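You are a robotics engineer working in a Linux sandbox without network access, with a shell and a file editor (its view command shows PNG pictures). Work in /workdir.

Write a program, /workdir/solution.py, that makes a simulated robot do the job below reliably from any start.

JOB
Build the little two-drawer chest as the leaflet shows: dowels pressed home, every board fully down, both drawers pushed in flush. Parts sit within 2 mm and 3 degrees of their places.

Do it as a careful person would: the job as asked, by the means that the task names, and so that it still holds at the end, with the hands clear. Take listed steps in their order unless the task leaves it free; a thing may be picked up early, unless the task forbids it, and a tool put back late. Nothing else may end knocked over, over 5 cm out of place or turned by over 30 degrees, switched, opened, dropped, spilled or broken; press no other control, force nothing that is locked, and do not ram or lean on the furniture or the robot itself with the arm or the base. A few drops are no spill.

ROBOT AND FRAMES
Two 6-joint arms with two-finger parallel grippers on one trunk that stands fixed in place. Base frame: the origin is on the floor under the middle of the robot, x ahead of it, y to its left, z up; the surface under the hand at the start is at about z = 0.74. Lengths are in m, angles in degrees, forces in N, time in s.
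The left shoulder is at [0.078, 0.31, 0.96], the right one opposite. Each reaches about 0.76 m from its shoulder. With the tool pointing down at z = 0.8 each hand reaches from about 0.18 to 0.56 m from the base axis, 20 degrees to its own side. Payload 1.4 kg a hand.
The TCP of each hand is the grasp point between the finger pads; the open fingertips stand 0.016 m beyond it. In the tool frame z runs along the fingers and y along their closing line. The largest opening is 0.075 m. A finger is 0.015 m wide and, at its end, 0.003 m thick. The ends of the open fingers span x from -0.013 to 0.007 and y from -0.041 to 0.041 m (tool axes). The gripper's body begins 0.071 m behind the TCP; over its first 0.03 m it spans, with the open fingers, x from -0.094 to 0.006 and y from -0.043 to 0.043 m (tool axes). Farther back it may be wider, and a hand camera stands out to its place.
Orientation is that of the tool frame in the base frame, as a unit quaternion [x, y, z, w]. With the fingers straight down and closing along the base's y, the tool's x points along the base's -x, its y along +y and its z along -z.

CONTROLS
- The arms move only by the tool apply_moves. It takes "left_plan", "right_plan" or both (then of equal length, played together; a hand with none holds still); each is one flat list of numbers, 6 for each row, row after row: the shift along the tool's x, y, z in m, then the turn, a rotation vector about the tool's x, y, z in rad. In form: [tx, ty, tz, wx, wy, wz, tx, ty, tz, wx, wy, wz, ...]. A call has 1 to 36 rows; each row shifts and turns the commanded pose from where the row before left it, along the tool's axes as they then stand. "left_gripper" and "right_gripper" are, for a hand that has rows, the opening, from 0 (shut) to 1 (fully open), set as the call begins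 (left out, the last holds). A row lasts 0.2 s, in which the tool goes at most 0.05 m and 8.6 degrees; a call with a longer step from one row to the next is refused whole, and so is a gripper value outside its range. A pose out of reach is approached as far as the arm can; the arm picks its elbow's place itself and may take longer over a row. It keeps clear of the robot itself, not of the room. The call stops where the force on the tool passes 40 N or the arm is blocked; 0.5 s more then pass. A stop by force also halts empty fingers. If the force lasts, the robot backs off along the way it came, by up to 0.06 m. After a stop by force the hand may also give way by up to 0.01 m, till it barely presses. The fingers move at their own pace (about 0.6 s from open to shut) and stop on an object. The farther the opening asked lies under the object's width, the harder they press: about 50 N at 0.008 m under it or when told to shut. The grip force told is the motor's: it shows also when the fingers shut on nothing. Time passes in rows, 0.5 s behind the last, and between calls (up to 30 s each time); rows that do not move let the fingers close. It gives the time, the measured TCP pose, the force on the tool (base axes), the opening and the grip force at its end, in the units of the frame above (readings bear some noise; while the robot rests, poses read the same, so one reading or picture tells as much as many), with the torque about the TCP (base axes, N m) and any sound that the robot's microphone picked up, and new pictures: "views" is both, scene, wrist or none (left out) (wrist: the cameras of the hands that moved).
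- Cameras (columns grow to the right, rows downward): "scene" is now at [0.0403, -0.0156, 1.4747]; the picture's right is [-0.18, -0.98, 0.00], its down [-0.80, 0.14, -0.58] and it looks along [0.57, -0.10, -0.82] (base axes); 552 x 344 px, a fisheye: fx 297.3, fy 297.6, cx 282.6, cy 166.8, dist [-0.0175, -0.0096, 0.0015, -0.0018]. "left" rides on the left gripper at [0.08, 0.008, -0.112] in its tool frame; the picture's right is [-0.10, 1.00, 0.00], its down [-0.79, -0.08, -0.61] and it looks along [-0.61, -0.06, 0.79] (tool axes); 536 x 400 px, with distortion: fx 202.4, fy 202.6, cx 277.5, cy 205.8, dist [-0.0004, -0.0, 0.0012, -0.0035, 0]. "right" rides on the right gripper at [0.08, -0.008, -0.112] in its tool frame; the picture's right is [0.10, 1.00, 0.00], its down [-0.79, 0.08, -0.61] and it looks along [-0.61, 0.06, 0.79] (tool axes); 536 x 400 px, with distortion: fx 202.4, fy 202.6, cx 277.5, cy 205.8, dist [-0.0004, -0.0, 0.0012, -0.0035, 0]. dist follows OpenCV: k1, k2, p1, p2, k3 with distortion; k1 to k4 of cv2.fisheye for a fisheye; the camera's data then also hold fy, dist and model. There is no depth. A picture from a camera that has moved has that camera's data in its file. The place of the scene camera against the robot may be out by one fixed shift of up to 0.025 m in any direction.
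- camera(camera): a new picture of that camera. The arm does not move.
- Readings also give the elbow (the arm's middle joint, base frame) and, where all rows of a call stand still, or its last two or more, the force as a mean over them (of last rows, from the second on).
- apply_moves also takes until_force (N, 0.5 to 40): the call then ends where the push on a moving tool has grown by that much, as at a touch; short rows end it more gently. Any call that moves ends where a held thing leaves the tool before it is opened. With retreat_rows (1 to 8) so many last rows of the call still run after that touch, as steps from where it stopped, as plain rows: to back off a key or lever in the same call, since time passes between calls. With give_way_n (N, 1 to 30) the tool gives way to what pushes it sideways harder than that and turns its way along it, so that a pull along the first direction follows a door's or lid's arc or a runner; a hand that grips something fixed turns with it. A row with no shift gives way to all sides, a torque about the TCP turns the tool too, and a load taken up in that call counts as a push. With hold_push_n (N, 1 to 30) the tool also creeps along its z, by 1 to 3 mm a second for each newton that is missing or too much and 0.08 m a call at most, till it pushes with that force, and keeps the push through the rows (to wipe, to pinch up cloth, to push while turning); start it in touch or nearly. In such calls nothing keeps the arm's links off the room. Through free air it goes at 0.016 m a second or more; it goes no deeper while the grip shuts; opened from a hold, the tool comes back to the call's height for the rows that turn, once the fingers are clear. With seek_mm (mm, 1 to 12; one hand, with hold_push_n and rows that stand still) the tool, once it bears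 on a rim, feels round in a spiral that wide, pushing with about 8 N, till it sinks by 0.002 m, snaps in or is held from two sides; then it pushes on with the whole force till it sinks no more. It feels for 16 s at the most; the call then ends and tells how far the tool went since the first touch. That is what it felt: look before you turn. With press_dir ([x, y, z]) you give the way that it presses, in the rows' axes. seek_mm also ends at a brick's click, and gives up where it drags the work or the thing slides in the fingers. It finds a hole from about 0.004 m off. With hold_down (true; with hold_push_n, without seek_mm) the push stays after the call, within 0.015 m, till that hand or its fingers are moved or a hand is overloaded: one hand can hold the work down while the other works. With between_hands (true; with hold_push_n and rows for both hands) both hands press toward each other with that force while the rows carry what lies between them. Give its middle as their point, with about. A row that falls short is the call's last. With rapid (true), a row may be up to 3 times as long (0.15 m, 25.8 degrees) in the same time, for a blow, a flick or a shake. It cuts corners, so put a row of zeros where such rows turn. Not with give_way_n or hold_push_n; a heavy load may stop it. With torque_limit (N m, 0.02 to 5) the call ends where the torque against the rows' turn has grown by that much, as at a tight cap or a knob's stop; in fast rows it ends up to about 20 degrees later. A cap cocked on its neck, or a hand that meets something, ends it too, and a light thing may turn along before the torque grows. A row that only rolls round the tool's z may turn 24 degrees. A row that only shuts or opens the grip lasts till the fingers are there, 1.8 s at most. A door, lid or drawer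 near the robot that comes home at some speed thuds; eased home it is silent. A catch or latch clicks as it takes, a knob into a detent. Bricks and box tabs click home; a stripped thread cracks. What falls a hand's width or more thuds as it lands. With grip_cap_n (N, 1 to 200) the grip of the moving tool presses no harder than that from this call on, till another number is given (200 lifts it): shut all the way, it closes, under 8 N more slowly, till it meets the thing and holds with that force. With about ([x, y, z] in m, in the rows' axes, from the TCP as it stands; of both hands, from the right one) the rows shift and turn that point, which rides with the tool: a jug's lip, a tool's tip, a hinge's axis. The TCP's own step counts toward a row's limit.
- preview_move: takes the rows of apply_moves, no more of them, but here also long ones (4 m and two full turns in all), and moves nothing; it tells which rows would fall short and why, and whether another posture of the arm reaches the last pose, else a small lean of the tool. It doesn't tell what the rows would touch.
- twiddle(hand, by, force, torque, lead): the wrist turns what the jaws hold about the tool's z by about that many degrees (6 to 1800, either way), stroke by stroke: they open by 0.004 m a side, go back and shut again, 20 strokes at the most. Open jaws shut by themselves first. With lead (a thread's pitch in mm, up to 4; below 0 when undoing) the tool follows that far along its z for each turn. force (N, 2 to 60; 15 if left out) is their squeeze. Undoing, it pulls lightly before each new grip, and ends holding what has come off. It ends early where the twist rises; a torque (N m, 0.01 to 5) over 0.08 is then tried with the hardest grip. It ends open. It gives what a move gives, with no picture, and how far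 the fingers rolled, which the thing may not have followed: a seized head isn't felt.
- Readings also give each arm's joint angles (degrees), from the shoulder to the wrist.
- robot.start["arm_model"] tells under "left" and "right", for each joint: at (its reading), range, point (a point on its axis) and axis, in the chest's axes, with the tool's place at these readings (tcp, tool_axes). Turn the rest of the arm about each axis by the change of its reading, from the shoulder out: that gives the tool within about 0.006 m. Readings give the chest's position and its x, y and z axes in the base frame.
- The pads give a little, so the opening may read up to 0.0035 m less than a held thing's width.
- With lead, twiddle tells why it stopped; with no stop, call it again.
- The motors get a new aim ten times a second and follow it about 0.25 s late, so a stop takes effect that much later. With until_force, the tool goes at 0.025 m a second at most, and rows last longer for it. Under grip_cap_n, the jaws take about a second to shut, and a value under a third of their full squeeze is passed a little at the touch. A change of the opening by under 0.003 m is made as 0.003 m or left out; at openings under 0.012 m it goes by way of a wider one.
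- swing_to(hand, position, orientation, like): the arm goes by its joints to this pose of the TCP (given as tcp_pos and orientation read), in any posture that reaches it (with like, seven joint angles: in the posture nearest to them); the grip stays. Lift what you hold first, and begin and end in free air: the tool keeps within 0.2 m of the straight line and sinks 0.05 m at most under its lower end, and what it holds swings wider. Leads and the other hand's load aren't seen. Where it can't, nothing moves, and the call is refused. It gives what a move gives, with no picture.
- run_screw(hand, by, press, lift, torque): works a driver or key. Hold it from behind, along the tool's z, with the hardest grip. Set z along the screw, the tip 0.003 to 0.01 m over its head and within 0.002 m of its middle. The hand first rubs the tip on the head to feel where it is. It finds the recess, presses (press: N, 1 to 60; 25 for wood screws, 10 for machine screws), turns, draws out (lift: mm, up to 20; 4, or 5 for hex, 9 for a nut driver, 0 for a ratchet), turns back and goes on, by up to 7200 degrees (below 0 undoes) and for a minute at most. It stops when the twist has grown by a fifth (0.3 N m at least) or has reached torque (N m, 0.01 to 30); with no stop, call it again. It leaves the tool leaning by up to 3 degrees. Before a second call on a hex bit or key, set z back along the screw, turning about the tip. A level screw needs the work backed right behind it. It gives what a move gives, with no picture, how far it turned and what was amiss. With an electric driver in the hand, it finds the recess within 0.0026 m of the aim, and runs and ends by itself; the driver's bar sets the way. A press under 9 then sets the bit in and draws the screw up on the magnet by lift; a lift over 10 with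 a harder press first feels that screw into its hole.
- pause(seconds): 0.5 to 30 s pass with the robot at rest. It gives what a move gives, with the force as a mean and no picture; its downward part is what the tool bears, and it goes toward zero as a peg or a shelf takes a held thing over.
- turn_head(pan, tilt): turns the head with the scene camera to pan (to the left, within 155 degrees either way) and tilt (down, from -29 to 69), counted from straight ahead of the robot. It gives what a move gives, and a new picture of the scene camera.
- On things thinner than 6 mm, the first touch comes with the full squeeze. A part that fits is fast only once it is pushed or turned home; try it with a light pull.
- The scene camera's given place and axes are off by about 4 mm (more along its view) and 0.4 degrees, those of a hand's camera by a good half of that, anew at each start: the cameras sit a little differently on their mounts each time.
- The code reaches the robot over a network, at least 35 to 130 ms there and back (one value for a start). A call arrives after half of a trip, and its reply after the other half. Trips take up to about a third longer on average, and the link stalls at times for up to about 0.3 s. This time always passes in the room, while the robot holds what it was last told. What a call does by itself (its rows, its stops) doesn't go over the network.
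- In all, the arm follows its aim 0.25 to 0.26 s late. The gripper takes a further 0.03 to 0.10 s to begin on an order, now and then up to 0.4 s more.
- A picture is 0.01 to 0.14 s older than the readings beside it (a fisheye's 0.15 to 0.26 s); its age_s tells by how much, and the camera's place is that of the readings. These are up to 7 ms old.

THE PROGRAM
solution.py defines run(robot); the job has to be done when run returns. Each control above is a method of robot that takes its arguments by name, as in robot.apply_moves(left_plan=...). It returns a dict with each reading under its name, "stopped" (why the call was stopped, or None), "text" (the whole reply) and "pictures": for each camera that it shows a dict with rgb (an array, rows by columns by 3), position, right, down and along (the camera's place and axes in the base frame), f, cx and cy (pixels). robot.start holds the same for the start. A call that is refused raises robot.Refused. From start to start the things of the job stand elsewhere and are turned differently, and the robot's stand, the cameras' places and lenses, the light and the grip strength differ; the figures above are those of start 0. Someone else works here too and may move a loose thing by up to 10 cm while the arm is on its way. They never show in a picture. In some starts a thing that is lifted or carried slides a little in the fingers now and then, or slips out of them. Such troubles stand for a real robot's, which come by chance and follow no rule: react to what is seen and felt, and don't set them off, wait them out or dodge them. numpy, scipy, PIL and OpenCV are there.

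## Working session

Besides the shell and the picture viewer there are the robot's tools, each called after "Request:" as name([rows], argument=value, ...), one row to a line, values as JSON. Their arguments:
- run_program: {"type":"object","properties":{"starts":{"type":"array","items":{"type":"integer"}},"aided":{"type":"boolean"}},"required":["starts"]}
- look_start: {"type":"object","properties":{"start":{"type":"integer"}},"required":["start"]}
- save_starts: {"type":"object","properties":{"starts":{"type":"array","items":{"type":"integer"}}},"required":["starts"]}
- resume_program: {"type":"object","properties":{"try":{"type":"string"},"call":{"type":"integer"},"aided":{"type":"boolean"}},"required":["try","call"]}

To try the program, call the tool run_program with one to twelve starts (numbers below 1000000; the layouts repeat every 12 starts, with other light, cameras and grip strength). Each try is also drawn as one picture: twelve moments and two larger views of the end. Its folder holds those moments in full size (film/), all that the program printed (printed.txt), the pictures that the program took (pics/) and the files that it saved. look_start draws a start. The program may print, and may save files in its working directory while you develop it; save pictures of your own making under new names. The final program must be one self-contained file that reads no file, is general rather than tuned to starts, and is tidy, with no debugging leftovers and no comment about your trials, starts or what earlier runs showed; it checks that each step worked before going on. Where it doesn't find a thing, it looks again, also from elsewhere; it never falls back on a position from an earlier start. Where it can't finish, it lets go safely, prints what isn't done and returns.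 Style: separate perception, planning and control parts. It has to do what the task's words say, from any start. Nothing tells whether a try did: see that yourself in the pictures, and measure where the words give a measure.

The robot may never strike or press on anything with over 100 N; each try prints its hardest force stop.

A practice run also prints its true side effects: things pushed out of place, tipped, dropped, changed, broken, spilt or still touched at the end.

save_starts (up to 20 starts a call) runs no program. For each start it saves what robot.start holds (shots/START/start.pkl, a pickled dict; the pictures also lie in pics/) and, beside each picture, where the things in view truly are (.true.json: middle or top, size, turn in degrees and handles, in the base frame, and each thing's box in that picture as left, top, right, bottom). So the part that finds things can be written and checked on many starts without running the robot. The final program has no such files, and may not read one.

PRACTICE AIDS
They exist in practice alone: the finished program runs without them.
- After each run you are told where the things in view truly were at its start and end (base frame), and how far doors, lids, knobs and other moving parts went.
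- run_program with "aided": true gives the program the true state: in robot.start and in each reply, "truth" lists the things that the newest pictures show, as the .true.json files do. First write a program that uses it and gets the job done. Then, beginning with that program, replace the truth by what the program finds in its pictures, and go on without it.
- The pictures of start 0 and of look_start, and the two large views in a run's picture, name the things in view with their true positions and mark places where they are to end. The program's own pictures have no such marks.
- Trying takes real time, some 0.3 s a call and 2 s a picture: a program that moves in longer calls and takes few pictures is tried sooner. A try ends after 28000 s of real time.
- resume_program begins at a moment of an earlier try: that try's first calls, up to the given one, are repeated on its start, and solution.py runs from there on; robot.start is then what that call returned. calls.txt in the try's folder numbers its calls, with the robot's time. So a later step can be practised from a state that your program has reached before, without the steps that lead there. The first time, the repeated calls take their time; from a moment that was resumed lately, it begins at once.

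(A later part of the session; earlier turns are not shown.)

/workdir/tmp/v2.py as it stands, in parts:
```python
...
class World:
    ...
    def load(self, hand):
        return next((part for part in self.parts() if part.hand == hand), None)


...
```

```bash
cd /workdir; sed -n 80,150p src/c_arm.py; python3 - <<'E'
import pickle
L=pickle.load(open('/workdir/runs/042_start171/log.pkl','rb'))
for e in L[578:592]:
    for t in e[2].get('truth',[]):
        if 'side' in t['name']: print({k:v for k,v in t.items() if k!='box'}); break
print({k:v for k,v in L[579][2].items() if k not in ('truth','pictures')})
E
dev/lg.sh 042_start171 570 600
```

```text
def skeleton(q, hand):
    """Points along an arm's two long links, and then along its wrist and hand."""
    places, _, tool = chain(q, hand)
    links = np.linspace(places[1:4], places[2:5], 6, axis=1).reshape(-1, 3)
    return np.vstack([links, apply(tool, HAND_LINE), apply(tool, [[0.07, 0, -0.125]])])


def elbow_room(one, another):
    """How much more room than they need two skeletons, up to their hands, leave for the other arm; an elbow needs the most."""
    gaps = np.linalg.norm(one[:, None] - another, axis=2)
    gaps = np.minimum(gaps, gaps.T).min(axis=1)
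    return min(gaps[:18].min() - ARM_GAP, gaps[5] - 0.185)


def tool_axes(azimuth, tilt, roll=0.0):
    """Fingers down, tilted forward toward the azimuth with the camera underneath, then rolled."""
    return rot_z(azimuth) @ rot_y(-tilt) @ np.diag([-1.0, 1, -1]) @ rot_z(roll)


# Along a finger, in millimetres: z in the tool frame, x of its back edge, its thickness.
FINGER = np.array([(16, -6, 3), (12, -10, 3.7), (8, -13.5, 4.5), (0, -20.5, 6.2), (-10, -30, 9.5), (-20, -41, 12.5),
                   (-32, -58, 16), (-42, -80, 19), (-54, -94, 23), (-68, -94, 25)])
FINGER_FRONT = 6
HAND_BOXES = [(-94, 7, -44, 44, -101, -68, BLACK), (-76, -12, -32, 32, -200, -101, BLACK),
              (-12, 70, -10, 10, -134, -122, BLACK), (66, 100, -22, 22, -138, -114, BLACK), (72, 92, -22, 22, -114, -104, BLACK)]


def hand_boxes(width):
    """Boxes round a hand that is open this wide."""
    half = width / MM / 2
    boxes = list(HAND_BOXES)
    for (z1, front, thin), (z0, back, thick) in zip(FINGER[:-1], FINGER[1:]):
        outer, edge = half + (thin + thick) / 2, (front + back) / 2
        boxes += [(edge, FINGER_FRONT, low, high, z0, z1, BLACK) for low, high in ((half, outer), (-outer, -half))]
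    return boxes


def make_hand(hand, width, at):
    part = Part(hand + ' hand', hand_boxes(width), at=at, edges=False)
    part.hand = hand
    return part


def make_fingertips(width, at):
    """The ends of both fingers, as their camera sees them."""
    half = width / MM / 2 + 0.4
    corners = np.array([(x, half + y, z) for z, back, thick in ((16, -5.5, 2.75), (2, -18.5, 5.5))
                        for x in (back, 5.2) for y in (0, thick)])
    return Part('fingertips', rounds=[(corners * [1, side, 1], BLACK) for side in (1, -1)], at=at)


class Arm:
    """One arm: its readings, its command, the side of its gears' play, and the sag of its joints."""

    def __init__(self, hand, reply):
        self.hand = hand
        self.q = self.command = read_joints(reply, hand)
        self.command_known = True
        self.sense, self.sag = np.zeros(6), np.zeros(6)
        self.read(reply)

    def read(self, reply):
        """Takes in new readings and tells how far the joints have gone."""
        before, self.q = self.q, read_joints(reply, self.hand)
        moved = self.q - before
        self.sense = np.clip(self.sense + moved / (0.12 * DEG) * (np.abs(moved) > 0.07 * DEG), -1, 1)
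        lead = self.command - self.q
        self.sag = np.clip(self.sag, lead - 1.3 * STICKING, lead + 1.3 * STICKING)
        self.width, self.force = reply[self.hand + '_width'], reply[self.hand + '_wrist_force']
        self.gripping = self.width > 0.001 and reply[self.hand + '_grasp_force'] > 5
        return np.linalg.norm(moved)
{'name': 'chest side', 'centre': [0.364, 0.32, 0.791], 'size': [0.015, 0.135, 0.084], 'yaw': -90.0, 'tilt': 0, 'foot_top_z': [0.749, 0.833]}
{'name': 'chest side', 'centre': [0.364, 0.32, 0.791], 'size': [0.015, 0.135, 0.084], 'yaw': -90.0, 'tilt': 0, 'foot_top_z': [0.749, 0.833]}
{'name': 'chest side', 'centre': [0.364, 0.32, 0.791], 'size': [0.015, 0.135, 0.084], 'yaw': -90.0, 'tilt': 0, 'foot_top_z': [0.749, 0.833]}
{'name': 'chest side', 'centre': [0.364, 0.32, 0.791], 'size': [0.015, 0.135, 0.084], 'yaw': -90.0, 'tilt': 0, 'foot_top_z': [0.749, 0.833]}
{'name': 'chest side', 'centre': [0.364, 0.32, 0.791], 'size': [0.015, 0.135, 0.084], 'yaw': -90.0, 'tilt': 0, 'foot_top_z': [0.749, 0.833]}
{'name': 'chest side', 'centre': [0.364, 0.32, 0.791], 'size': [0.015, 0.135, 0.084], 'yaw': -90.0, 'tilt': 0, 'foot_top_z': [0.749, 0.833]}
{'name': 'chest side', 'centre': [0.364, 0.32, 0.791], 'size': [0.015, 0.135, 0.084], 'yaw': -90.0, 'tilt': 0, 'foot_top_z': [0.749, 0.833]}
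{'name': 'chest side', 'centre': [0.364, 0.32, 0.791], 'size': [0.015, 0.135, 0.084], 'yaw': -90.0, 'tilt': 0, 'foot_top_z': [0.749, 0.833]}
{'name': 'chest side', 'centre': [0.364, 0.32, 0.791], 'size': [0.015, 0.135, 0.084], 'yaw': -90.0, 'tilt': 0, 'foot_top_z': [0.749, 0.833]}
{'name': 'chest side', 'centre': [0.364, 0.32, 0.791], 'size': [0.015, 0.135, 0.084], 'yaw': -90.0, 'tilt': 0, 'foot_top_z': [0.749, 0.833]}
{'name': 'chest side', 'centre': [0.364, 0.32, 0.791], 'size': [0.015, 0.135, 0.084], 'yaw': -90.0, 'tilt': 0, 'foot_top_z': [0.749, 0.833]}
{'name': 'chest side', 'centre': [0.364, 0.32, 0.791], 'size': [0.015, 0.135, 0.084], 'yaw': -90.0, 'tilt': 0, 'foot_top_z': [0.749, 0.833]}
{'name': 'chest side', 'centre': [0.364, 0.32, 0.791], 'size': [0.015, 0.135, 0.084], 'yaw': -90.0, 'tilt': 0, 'foot_top_z': [0.749, 0.833]}
{'name': 'chest side', 'centre': [0.364, 0.32, 0.791], 'size': [0.015, 0.135, 0.084], 'yaw': -90.0, 'tilt': 0, 'foot_top_z': [0.749, 0.833]}
{'stopped': 'stopped in row 6 (left hand): the held thing left the tool; the commanded pose is now the measured one', 't': 1143.6, 'left_tcp_pos': [0.3525, 0.2718, 0.8538], 'left_orientation': [0.014, 0.963, -0.003, 0.268], 'left_wrist_force': [0.7, 0.7, -2.0], 'left_ft_torque': [-0.07, -0.04, -0.01], 'left_width': 0.0, 'left_grasp_force': 38.3, 'left_joint angles': [6.3, -4.7, 0.0, 142.3, 11.4, 92.5, 4.0], 'left_elbow': [0.0578, 0.3002, 1.223], 'right_tcp_pos': [0.2793, -0.5298, 0.9686], 'right_orientation': [0.174, 0.976, -0.023, 0.132], 'right_wrist_force': [0.6, -0.8, -0.3], 'right_ft_torque': [0.01, -0.05, 0.01], 'right_width': 0.041, 'right_grasp_force': 0.1, 'right_joint angles': [-46.5, 5.7, 0.0, 100.4, 60.0, 83.2, -25.5], 'right_elbow': [0.0918, -0.3331, 1.2231], "left joints allow a turn about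 the tool's z of": [130.0, -120.0], 'chest position': [-0.0002, -0.0, 0.9598], 'chest axes': [[1.0, 0.0, 0.0], [0.0, 1.0, 0.0], [0.0, 0.0, 1.0]], 'head pan, tilt': [5.9, 55.1], 'stopped in row 6 (left hand)': 'the held thing left the tool; the commanded pose is now the measured one'}
570 look l [(190,208)]
570 == misfit partition 0.2 ([-0.2,-0.1,17],[0.1,-0.2,0.1]) ([78,-1,59],0,0) chest ([85.5,0,0.1],[-0.1,0.1,-0]) ([85,-1,8],0,0)
570 == join partition ([-0.2,-0.1,17],[0.1,-0.2,0.1]) ([78,-1,59],0,0) ([85.5,0,0.1],[-0.1,0.1,-0]) ([85,-1,8],0,0)
570 == take right side ([0.1,232.2,0.1],[0,-0.2,-0.1]) ([0,232,42],0,0) left -1.0 [-13.5,0,69.1] [ 0.47  0.   -0.88]
572 look l [(259,270)]
573 settle l [-0.6,0.3,-1.1]
574 look l [(254,267)]
576 settle l [-0.9,0.4,-1.1]
577 look l [(234,259)]
578 fingers l 0.0 14.4 tip [-6.8,232.6,54.3]
579   ! {'stopped': 'row 6 (left hand): the held thing left the tool'}
579 TROUBLE row 6 (left hand): the held thing left the tool
579 == recover 
585 == relocate ['right side']
589 look l [(302,324)]
591 == relocated [('drawer',([-115.1,-315.2,-0.2],[-0.1,-0.2,-1.2])),('drawer',([38.2,-280.3,0.2],[0.1,0,0.8])),('top',([-99,28.7,25.1],[-0.1,0,-0.2]))]
591 == take right side ([-1.2,232.6,0.1],[-0.1,-0.2,0]) ([-1,232,42],0,0) left -1.0 [-13.5,0,69.1] [ 0.47  0.   -0.88]
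593 look l [(260,275)]
595 settle l [0.4,0.2,0.1]
596 look l [(256,267)]
597 settle l [-0.7,0,-1]
598 look l [(229,248)]
599 fingers l 0.0 14.4 tip [-7.8,232.5,53.7]
```

```bash
cd /workdir; wc -l src/*.py; ls dev; ls runs | tail -30
```

```text
   118 src/a_geometry.py
   177 src/b_kit.py
   150 src/c_arm.py
   391 src/d_vision.py
    97 src/e_calibration.py
   230 src/f_search.py
   173 src/g_grips.py
   449 src/h_planner.py
   235 src/i_control.py
   205 src/j_survey.py
   184 src/k_board.py
   292 src/l_dowels.py
   197 src/m_carcass.py
   147 src/n_drawers.py
   125 src/z_job.py
    20 src/zz_run.py
  3190 total
bot1.py
cal1.py
cal2.py
cal3.py
cell0.py
cr.py
crop.py
dbg.py
drift.py
dw.py
e1.py
e2.py
e3.py
e4.py
e5.py
e6.py
e7.py
ed.py
eject.py
ends.py
env.py
fitkin.py
fr.py
g1.py
g2.py
geo.py
hooks.py
innov.py
ins.sh
jt.py
jumps.py
kin.py
lay.py
lg.sh
lib0.py
mk.sh
mk_all.sh
mock.py
mont.py
mounts.py
picks.py
presses.py
presses2.py
probe.py
replay.py
ser.py
stiff.py
t1.py
t10.py
t11.py
t12.py
t13.py
t14.py
t2.py
t20.py
t21.py
t22.py
t23.py
t24.py
t25.py
t26.py
t27.py
t28.py
t29.py
t3.py
t30.py
t31.py
t32.py
t33.py
t34.py
t35.py
t36.py
t37.py
t38.py
t39.py
t4.py
t40.py
t41.py
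t42.py
t43.py
t44.py
t45.py
t5.py
t6.py
t7.py
t8.py
t9.py
tilts.py
tr.py
view.py
x1.py
x2.py
x3.py
x4.py
x5.py
x6.py
x7.py
x8.py
x_cap.py
y1.py
y2.py
y3.py
y4.py
y5.py
y6.py
y9.py
041_start156
041_start157
041_start158
041_start159
041_start160
041_start161
042_start162
042_start163
042_start164
042_start165
042_start166
042_start167
042_start168
042_start169
042_start170
042_start171
042_start172
042_start173
043_start174
043_start175
043_start176
043_start177
043_start178
043_start179
043_start180
043_start181
043_start182
043_start183
043_start184
043_start185
```

```bash
cd /workdir; cat src/a_geometry.py src/b_kit.py src/c_arm.py
```

```text
"""Builds the two-drawer chest of the leaflet with a two-armed robot.

The work is described in the frame of the blue work board (x away from the robot, y to the
left, z up from the board's face).  The parts of the program are: geometry and kit, arm model,
perception, planning, control, and the steps of the job.
"""
import contextlib
import copy
import functools
import itertools

import cv2
import numpy as np
from scipy.spatial.transform import Rotation

MM = 0.001
DEG = np.pi / 180
HANDS = ('left', 'right')
UP = np.array([0, 0, 1.0])


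class Trouble(Exception):
    """A step could not be done the way it was tried."""


# A step also fails if a computation in it finds nothing to work on.
MISHAPS = (Trouble, ValueError, LookupError, cv2.error)


# ======================================================================================
# Geometry
# ======================================================================================

def rot_x(a):
    c, s = np.cos(a), np.sin(a)
    return np.array([[1, 0, 0], [0, c, -s], [0, s, c]])


def rot_y(a):
    c, s = np.cos(a), np.sin(a)
    return np.array([[c, 0, s], [0, 1, 0], [-s, 0, c]])


def rot_z(a):
    c, s = np.cos(a), np.sin(a)
    return np.array([[c, -s, 0], [s, c, 0], [0, 0, 1]])


def rot_about(vector):
    return cv2.Rodrigues(np.asarray(vector, float))[0]


def rotvec(R):
    return Rotation.from_matrix(R).as_rotvec()


def pose(p=(0, 0, 0), R=None):
    T = np.eye(4)
    T[:3, 3] = p
    if R is not None:
        T[:3, :3] = R
    return T


def inverse(T):
    return np.linalg.inv(T)


def apply(T, points):
    """One or many points, moved by one or many poses."""
    points = np.asarray(points)
    shift = T[..., :3, 3] if T.ndim == 2 or points.ndim == 1 else T[..., None, :3, 3]
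    return points @ np.swapaxes(T[..., :3, :3], -1, -2) + shift


def step_pose(step):
    """Pose of a small step: a shift and a rotation vector."""
    return pose(step[:3], rot_about(step[3:]))


def step_between(A, B):
    """The step, in the axes of A, that leads from pose A to pose B."""
    return np.r_[A[:3, :3].T @ (B[:3, 3] - A[:3, 3]), rotvec(A[:3, :3].T @ B[:3, :3])]


def shifted(T, shift):
    T = T.copy()
    T[..., :3, 3] += shift
    return T


def raised(T, height):
    return shifted(T, (0, 0, height))


def blend(A, B, share):
    return A @ step_pose(share * step_between(A, B))


def unit(v):
    v = np.asarray(v, float)
    return v / np.linalg.norm(v, axis=-1, keepdims=True)


def heading(T):
    return np.arctan2(T[1, 0], T[0, 0])


def surface(lo, hi, spacing):
    """Points on the faces of a box."""
    counts = np.maximum(np.ceil((hi - lo) / spacing).astype(int), 1)
    cells = np.stack(np.meshgrid(*(np.arange(n + 1) for n in counts)), axis=-1).reshape(-1, 3)
    return lo + (hi - lo) * cells[np.any((cells == 0) | (cells == counts), axis=1)] / counts


def spread(x, y, z, rx, ry, rz):
    """Covariance of a pose from standard deviations in millimetres and degrees."""
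    return np.diag(np.square([x * MM, y * MM, z * MM, rx * DEG, ry * DEG, rz * DEG]))


# ======================================================================================
# The kit: shapes of the parts, in millimetres, each in its own frame
# ======================================================================================

OTHER, WHITE, BLUE, WOOD, PINK, BLACK, BROWN, GREY = range(8)
RESTING = spread(1.5, 1.5, 0.1, 0.05, 0.05, 0.8)


class Part:
    """A rigid thing, and where it is.

    Its outline comes from boxes and from round pieces (pins, holes); the bulk lists further
    boxes that only take up room.  The play is the covariance of the ways in which it can shift.
    A held part has a hand, and a grip: its pose in that tool's frame; if it is only to be set
    down elsewhere, that place is its errand.  A part that has been put on the chest has that
    for its base, until it is found to be home.
    """

    def __init__(self, name, boxes=(), rounds=(), bulk=(), at=None, edges=True):
        self.name = name
        self.boxes, self.bulk = ([(np.array(b[0:6:2]) * MM, np.array(b[1:6:2]) * MM, b[6]) for b in group]
                                 for group in (boxes, bulk))
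        self.rounds = [(points * MM, colour) for points, colour in rounds]
        self.edges = edges
        self.pose = self.taken_from = np.eye(4) if at is None else at
        self.cov, self.play = spread(0.4, 0.4, 0.2, 0.1, 0.1, 0.2), RESTING
        self.hand = self.grip = self.errand = self.base = None
        self.home = self.lost = False

    def doubt(self, play, frame=None):
        """Sets how uncertain the pose is, along and about the axes of a frame (or of the board, at the part)."""
        local = inverse(self.pose) @ (pose(self.pose[:3, 3]) if frame is None else frame)
        turn = np.kron(np.eye(2), local[:3, :3])
        turn[:3, 3:] = np.cross(local[:3, 3], local[:3, :3].T).T
        self.cov = self.play = turn @ play @ turn.T

    def stir(self, size):
        """Allows for the part having shifted by so many times its play."""
        self.cov = self.cov + size ** 2 * self.play

    def rest(self, level):
        """Takes the part to stand upright on a level."""
        self.pose = pose([*self.pose[:2, 3], level], rot_z(heading(self.pose)))
        self.doubt(RESTING)

    def at(self, place):
        """A copy at another pose."""
        twin = copy.copy(self)
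        twin.pose = place
        return twin

    def shell(self, spacing=0.015):
        """Points all over the part, in its own frame."""
        return np.vstack([surface(lo, hi, spacing) for lo, hi, _ in self.boxes + self.bulk])


def turned(profile, x=0.0, y=0.0):
    """Points on an upright round piece; the profile lists (height, radius)."""
    a = np.arange(16) * np.pi / 8
    return np.vstack([np.c_[x + r * np.cos(a), y + r * np.sin(a), np.full(16, z)] for z, r in profile])


PEGS = (-42, 30)
PLINTH_TOP = 17
HOLES = [(x, y) for y in (-127.5, 0, 127.5) for x in PEGS]
HOLDER_Y = -178
HOLDER_HOLES = [(x, HOLDER_Y) for x in (-100, -60, -20, 20, 60, 100)]
UPRIGHTS = {'partition': (54.2, 185, 0), 'right side': (67.5, 232, -127.5), 'left side': (67.5, 279, 127.5)}
BACK_Y = 322
RACKS = [(y, 40, 8) for _, y, _ in UPRIGHTS.values()] + [(BACK_Y, 75, 2)]
TABLE = -9
RAILS = (-150, -50)


def make_board():
    """The work board with all that is fixed to it: a dowel holder, rails and clips."""
    rails = [(*RAILS, y - 6, y + 6, 0, 25, BLACK) for y in (-70, 70)]
    clips = [(a * x - 8, a * x + 8, y + b * (half + 3) - 3, y + b * (half + 3) + 3, 0, 16, BLACK)
             for y, x, half in RACKS for a in (-1, 1) for b in (-1, 1)]
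    boxes = [(-180, 180, -350.3, 350.3, -8, -0.7, BLUE), (-120, 120, -193.3, -163, 0.5, 11.3, BLACK)]
    return Part('work board', boxes, bulk=rails + clips)


class Chest(Part):
    """The plinth with all that has come home on it; its frame is under the plinth's middle."""

    def __init__(self):
        holes = [(turned([(PLINTH_TOP, 4.2)], x, y), BLACK) for x, y in HOLES]
        super().__init__('chest', [(-67.4, 67.4, -134.8, 134.8, 2.5, 16.8, WHITE)], holes, at=pose((0.085, 0, 0)))

    def join(self, part, place):
        """Makes a part a piece of the chest, at a place in its frame."""
        boxes, bulk = ([(*np.sort(apply(place, [lo, hi]), axis=0), colour) for lo, hi, colour in group]
                       for group in (part.boxes, part.bulk))
        bare = [(points, colour) for points, colour in self.rounds
                if not any(np.all((lo < points.mean(axis=0)) & (points.mean(axis=0) < hi)) for lo, hi, _ in boxes + bulk)]
        self.rounds = bare + [(apply(place, points), colour) for points, colour in part.rounds]
        self.boxes, self.bulk, part.home = self.boxes + boxes, self.bulk + bulk, True

    def pegs(self):
        """The dowels, pins and knobs alone."""
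        twin = self.at(self.pose)
        twin.boxes = []
        return twin


def make_upright(name):
    rear, y, _ = UPRIGHTS[name]
    pins = [(turned([(75, 4), (82.5, 4), (84.7, 2.5)], x), WOOD) for x in PEGS]
    return Part(name, [(-67.5, rear, -7.4, 7.4, 0.5, 74.7, WHITE)], pins,
                [(x - 4, x + 4, -4, 4, 75, 85, WOOD) for x in PEGS], pose((0, y * MM, 0)))


def make_back():
    return Part('back', [(-124.5, 124.5, -1.4, 1.4, -0.3, 73.2, BROWN)], at=pose((0, BACK_Y * MM, 0)))


def make_top():
    return Part('top', [(-67.4, 67.4, -134.8, 134.8, 0.3, 14.8, WHITE), (55.6, 67.4, -134.8, 134.8, 14.8, 40, WHITE)],
                at=pose((-0.1, 0, 0.025)))


def make_drawer(at):
    """A drawer; its frame is at the middle of the front's lower edge, with x toward the back."""
    boxes = [(0, 7.8, -55.1, 55.1, 0.5, 72.8, PINK),
             (7.8, 116.5, -55.1, -50.2, 0, 62.8, WOOD), (7.8, 116.5, 50.2, 55.1, 0, 62.8, WOOD),
             (113.7, 118.7, -52.5, 52.5, 0, 62.8, WOOD), (7.8, 113.7, -50.2, 50.2, 0, 4.2, WOOD)]
    knob = turned([(-20, 5), (-16, 8.5), (-12, 4.5)])[:, ::-1] + [0, 0, 39]
    return Part('drawer', boxes, [(knob, WOOD)], [(-20, 0, -8.5, 8.5, 30.5, 47.5, WOOD)], at)


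def make_dowel(at):
    """A dowel; its frame is in its middle, with z along it."""
    shape = turned([(-15, 2.6), (-13.3, 4), (13.3, 4), (15, 2.6)])
    return Part('dowel', rounds=[(shape, WOOD)], bulk=[(-3.8, 3.8, -3.8, 3.8, -15, 15, WOOD)], at=at)


def make_room():
    """The table, and the space taken by the leaflets and by things beside the board."""
    return Part('room', [(-215, 600, -900, 900, -60, TABLE, GREY)], edges=False, bulk=[
        (265, 600, -900, 900, TABLE, 260, OTHER),
        (-215, 270, 395, 900, TABLE, 70, OTHER), (-215, 270, -900, -395, TABLE, 70, OTHER)])


def make_trunk(at):
    """The space taken by the robot's trunk and by the mounts of its arms; its frame is the base frame."""
    return Part('trunk', edges=False, at=at, bulk=[
        (-50, 155, -900, 900, 400, 1400, OTHER), (0, 180, 120, 480, 400, 890, OTHER), (0, 180, -480, -120, 400, 890, OTHER)])


class World:
    """What is known of the things on the table."""

    def __init__(self):
        self.room, self.board, self.chest = make_room(), make_board(), Chest()
        self.uprights = [make_upright(name) for name in UPRIGHTS]
        self.back, self.top = make_back(), make_top()
        self.drawers, self.dowels = [], []

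    def parts(self):
        """The work board, and all that can move on it."""
        parts = [self.board, self.chest, *self.uprights, self.back, self.top, *self.drawers, *self.dowels]
        return [part for part in parts if not part.home]

    def besides(self, part):
        return [rest for rest in self.parts() if rest is not part]

    def loose_dowels(self):
        return [dowel for dowel in self.dowels if not dowel.hand]

    def lost(self):
        return [part for part in self.parts() if part.lost and not part.hand]

    def load(self, hand):
        return next((part for part in self.parts() if part.hand == hand), None)


# ======================================================================================
# The arms: kinematics in the robot's base frame, and the shape of a hand
# ======================================================================================

SHOULDER = {'left': np.array([0.06, 0.3, 0.96]), 'right': np.array([0.06, -0.3, 0.96])}
SHOULDER_OUT, UPPER_ARM, FOREARM, FOREARM_BEND, WRIST = 0.0191, 0.264, 0.2531, 0.2398, 0.0748
TOOL = np.array([0.0441, 0, 0.1654])
JOINT_LOW = np.array([-120, -60, 36, -81, -80, -110]) * DEG
JOINT_HIGH = np.array([120, 105, 165, 81, 80, 110]) * DEG
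STIFFNESS = np.array([350, 350, 350, 20, 20, 20.0])
STICKING = np.array([0.06, 0.28, 0.1, 0.45, 0.4, 0.38]) * DEG
FULL_OPENING = 0.075
TIP = 0.016
HAND_LINE, ARM_GAP = np.linspace(-TOOL, [-0.044, 0, -0.04], 6), 0.13


def chain(q, hand):
    """The joints' places and axes, and the tool's pose."""
    R1 = rot_z(q[0])
    R2, R3, R4 = R1 @ rot_y(q[1]), R1 @ rot_y(q[1] + q[2] - FOREARM_BEND), R1 @ rot_y(q[1] + q[2] + q[3])
    R6 = R4 @ rot_x(q[4]) @ rot_z(q[5])
    shoulder = SHOULDER[hand] + SHOULDER_OUT * R1[:, 0]
    elbow = shoulder + UPPER_ARM * R2[:, 2]
    wrist = elbow + FOREARM * R3[:, 2]
    hub = wrist + WRIST * R4[:, 2]
    places = np.array([SHOULDER[hand], shoulder, elbow, wrist, hub, hub])
    axes = np.array([R1[:, 2], R1[:, 1], R1[:, 1], R1[:, 1], R4[:, 0], R6[:, 2]])
    return places, axes, pose(hub + R6 @ TOOL, R6)


def forward(q, hand):
    return chain(q, hand)[2]


def jacobian(q, hand, point=(0, 0, 0)):
    """Shift and turn (base axes) of a point of the tool for a turn of each joint."""
    places, axes, tool = chain(q, hand)
    return np.vstack([np.cross(axes, apply(tool, point) - places).T, axes.T])


def backward(T, hand):
    """Joint angles for one or many tool poses; NaN beyond the arm's length."""
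    R = T[..., :3, :3]
    hub = T[..., :3, 3] - R @ TOOL - SHOULDER[hand]
    q0 = np.arctan2(hub[..., 1], hub[..., 0])
    c, s = np.cos(q0)[..., None], np.sin(q0)[..., None]
    ahead, aside = c * R[..., 0, :] + s * R[..., 1, :], c * R[..., 1, :] - s * R[..., 0, :]
    pitch = np.arctan2(ahead[..., 2], R[..., 2, 2]) % (2 * np.pi)
    out = np.hypot(hub[..., 0], hub[..., 1]) - SHOULDER_OUT - WRIST * np.sin(pitch)
    up = hub[..., 2] - WRIST * np.cos(pitch)
    cosine = (out ** 2 + up ** 2 - UPPER_ARM ** 2 - FOREARM ** 2) / (2 * UPPER_ARM * FOREARM)
    bend = np.where(np.abs(cosine) < 1, np.arccos(np.clip(cosine, -1, 1)), np.nan)
    q1 = np.arctan2(out, up) - np.arctan2(FOREARM * np.sin(bend), UPPER_ARM + FOREARM * np.cos(bend))
    q2 = bend + FOREARM_BEND
    return np.stack([q0, q1, q2, pitch - q1 - q2, -np.arcsin(np.clip(aside[..., 2], -1, 1)),
                     np.arctan2(aside[..., 0], aside[..., 1])], axis=-1)


def read_joints(reply, hand):
    """Joint angles that agree best with the rounded readings of joints, elbow and tool."""
    angles = reply[hand + '_joint angles']
    side = -1 if hand == 'left' else 1
    q = np.array([side * angles[0], angles[1], angles[3], angles[4], side * (angles[5] - 90), side * angles[6]]) * DEG
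    places, axes, tool = chain(q, hand)
    elbow = np.cross(axes, places[2] - places).T * [1, 1, 0, 0, 0, 0]
    turn = Rotation.from_quat(reply[hand + '_orientation']).as_matrix() @ tool[:3, :3].T
    J = np.vstack([np.eye(6), jacobian(q, hand), elbow[:2]])
    gap = np.r_[np.zeros(6), reply[hand + '_tcp_pos'] - tool[:3, 3], rotvec(turn), (reply[hand + '_elbow'] - places[2])[:2]]
    weight = 1 / np.r_[[0.04 * DEG] * 6, [0.06 * MM] * 3, [0.05 * DEG] * 3, [0.12 * MM] * 2]
    return q + np.linalg.lstsq(J * weight[:, None], gap * weight, rcond=None)[0]


def joint_room(q):
    """How far the nearest joint is from its limit; negative if beyond it or out of reach."""
    return np.nan_to_num(np.minimum(q - JOINT_LOW, JOINT_HIGH - q), nan=-1.0).min(axis=-1)


def skeleton(q, hand):
    """Points along an arm's two long links, and then along its wrist and hand."""
    places, _, tool = chain(q, hand)
    links = np.linspace(places[1:4], places[2:5], 6, axis=1).reshape(-1, 3)
    return np.vstack([links, apply(tool, HAND_LINE), apply(tool, [[0.07, 0, -0.125]])])


def elbow_room(one, another):
    """How much more room than they need two skeletons, up to their hands, leave for the other arm; an elbow needs the most."""
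    gaps = np.linalg.norm(one[:, None] - another, axis=2)
    gaps = np.minimum(gaps, gaps.T).min(axis=1)
    return min(gaps[:18].min() - ARM_GAP, gaps[5] - 0.185)


def tool_axes(azimuth, tilt, roll=0.0):
    """Fingers down, tilted forward toward the azimuth with the camera underneath, then rolled."""
    return rot_z(azimuth) @ rot_y(-tilt) @ np.diag([-1.0, 1, -1]) @ rot_z(roll)


# Along a finger, in millimetres: z in the tool frame, x of its back edge, its thickness.
FINGER = np.array([(16, -6, 3), (12, -10, 3.7), (8, -13.5, 4.5), (0, -20.5, 6.2), (-10, -30, 9.5), (-20, -41, 12.5),
                   (-32, -58, 16), (-42, -80, 19), (-54, -94, 23), (-68, -94, 25)])
FINGER_FRONT = 6
HAND_BOXES = [(-94, 7, -44, 44, -101, -68, BLACK), (-76, -12, -32, 32, -200, -101, BLACK),
              (-12, 70, -10, 10, -134, -122, BLACK), (66, 100, -22, 22, -138, -114, BLACK), (72, 92, -22, 22, -114, -104, BLACK)]


def hand_boxes(width):
    """Boxes round a hand that is open this wide."""
    half = width / MM / 2
    boxes = list(HAND_BOXES)
    for (z1, front, thin), (z0, back, thick) in zip(FINGER[:-1], FINGER[1:]):
        outer, edge = half + (thin + thick) / 2, (front + back) / 2
        boxes += [(edge, FINGER_FRONT, low, high, z0, z1, BLACK) for low, high in ((half, outer), (-outer, -half))]
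    return boxes


def make_hand(hand, width, at):
    part = Part(hand + ' hand', hand_boxes(width), at=at, edges=False)
    part.hand = hand
    return part


def make_fingertips(width, at):
    """The ends of both fingers, as their camera sees them."""
    half = width / MM / 2 + 0.4
    corners = np.array([(x, half + y, z) for z, back, thick in ((16, -5.5, 2.75), (2, -18.5, 5.5))
                        for x in (back, 5.2) for y in (0, thick)])
    return Part('fingertips', rounds=[(corners * [1, side, 1], BLACK) for side in (1, -1)], at=at)


class Arm:
    """One arm: its readings, its command, the side of its gears' play, and the sag of its joints."""

    def __init__(self, hand, reply):
        self.hand = hand
        self.q = self.command = read_joints(reply, hand)
        self.command_known = True
        self.sense, self.sag = np.zeros(6), np.zeros(6)
        self.read(reply)

    def read(self, reply):
        """Takes in new readings and tells how far the joints have gone."""
        before, self.q = self.q, read_joints(reply, self.hand)
        moved = self.q - before
        self.sense = np.clip(self.sense + moved / (0.12 * DEG) * (np.abs(moved) > 0.07 * DEG), -1, 1)
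        lead = self.command - self.q
        self.sag = np.clip(self.sag, lead - 1.3 * STICKING, lead + 1.3 * STICKING)
        self.width, self.force = reply[self.hand + '_width'], reply[self.hand + '_wrist_force']
        self.gripping = self.width > 0.001 and reply[self.hand + '_grasp_force'] > 5
        return np.linalg.norm(moved)
```

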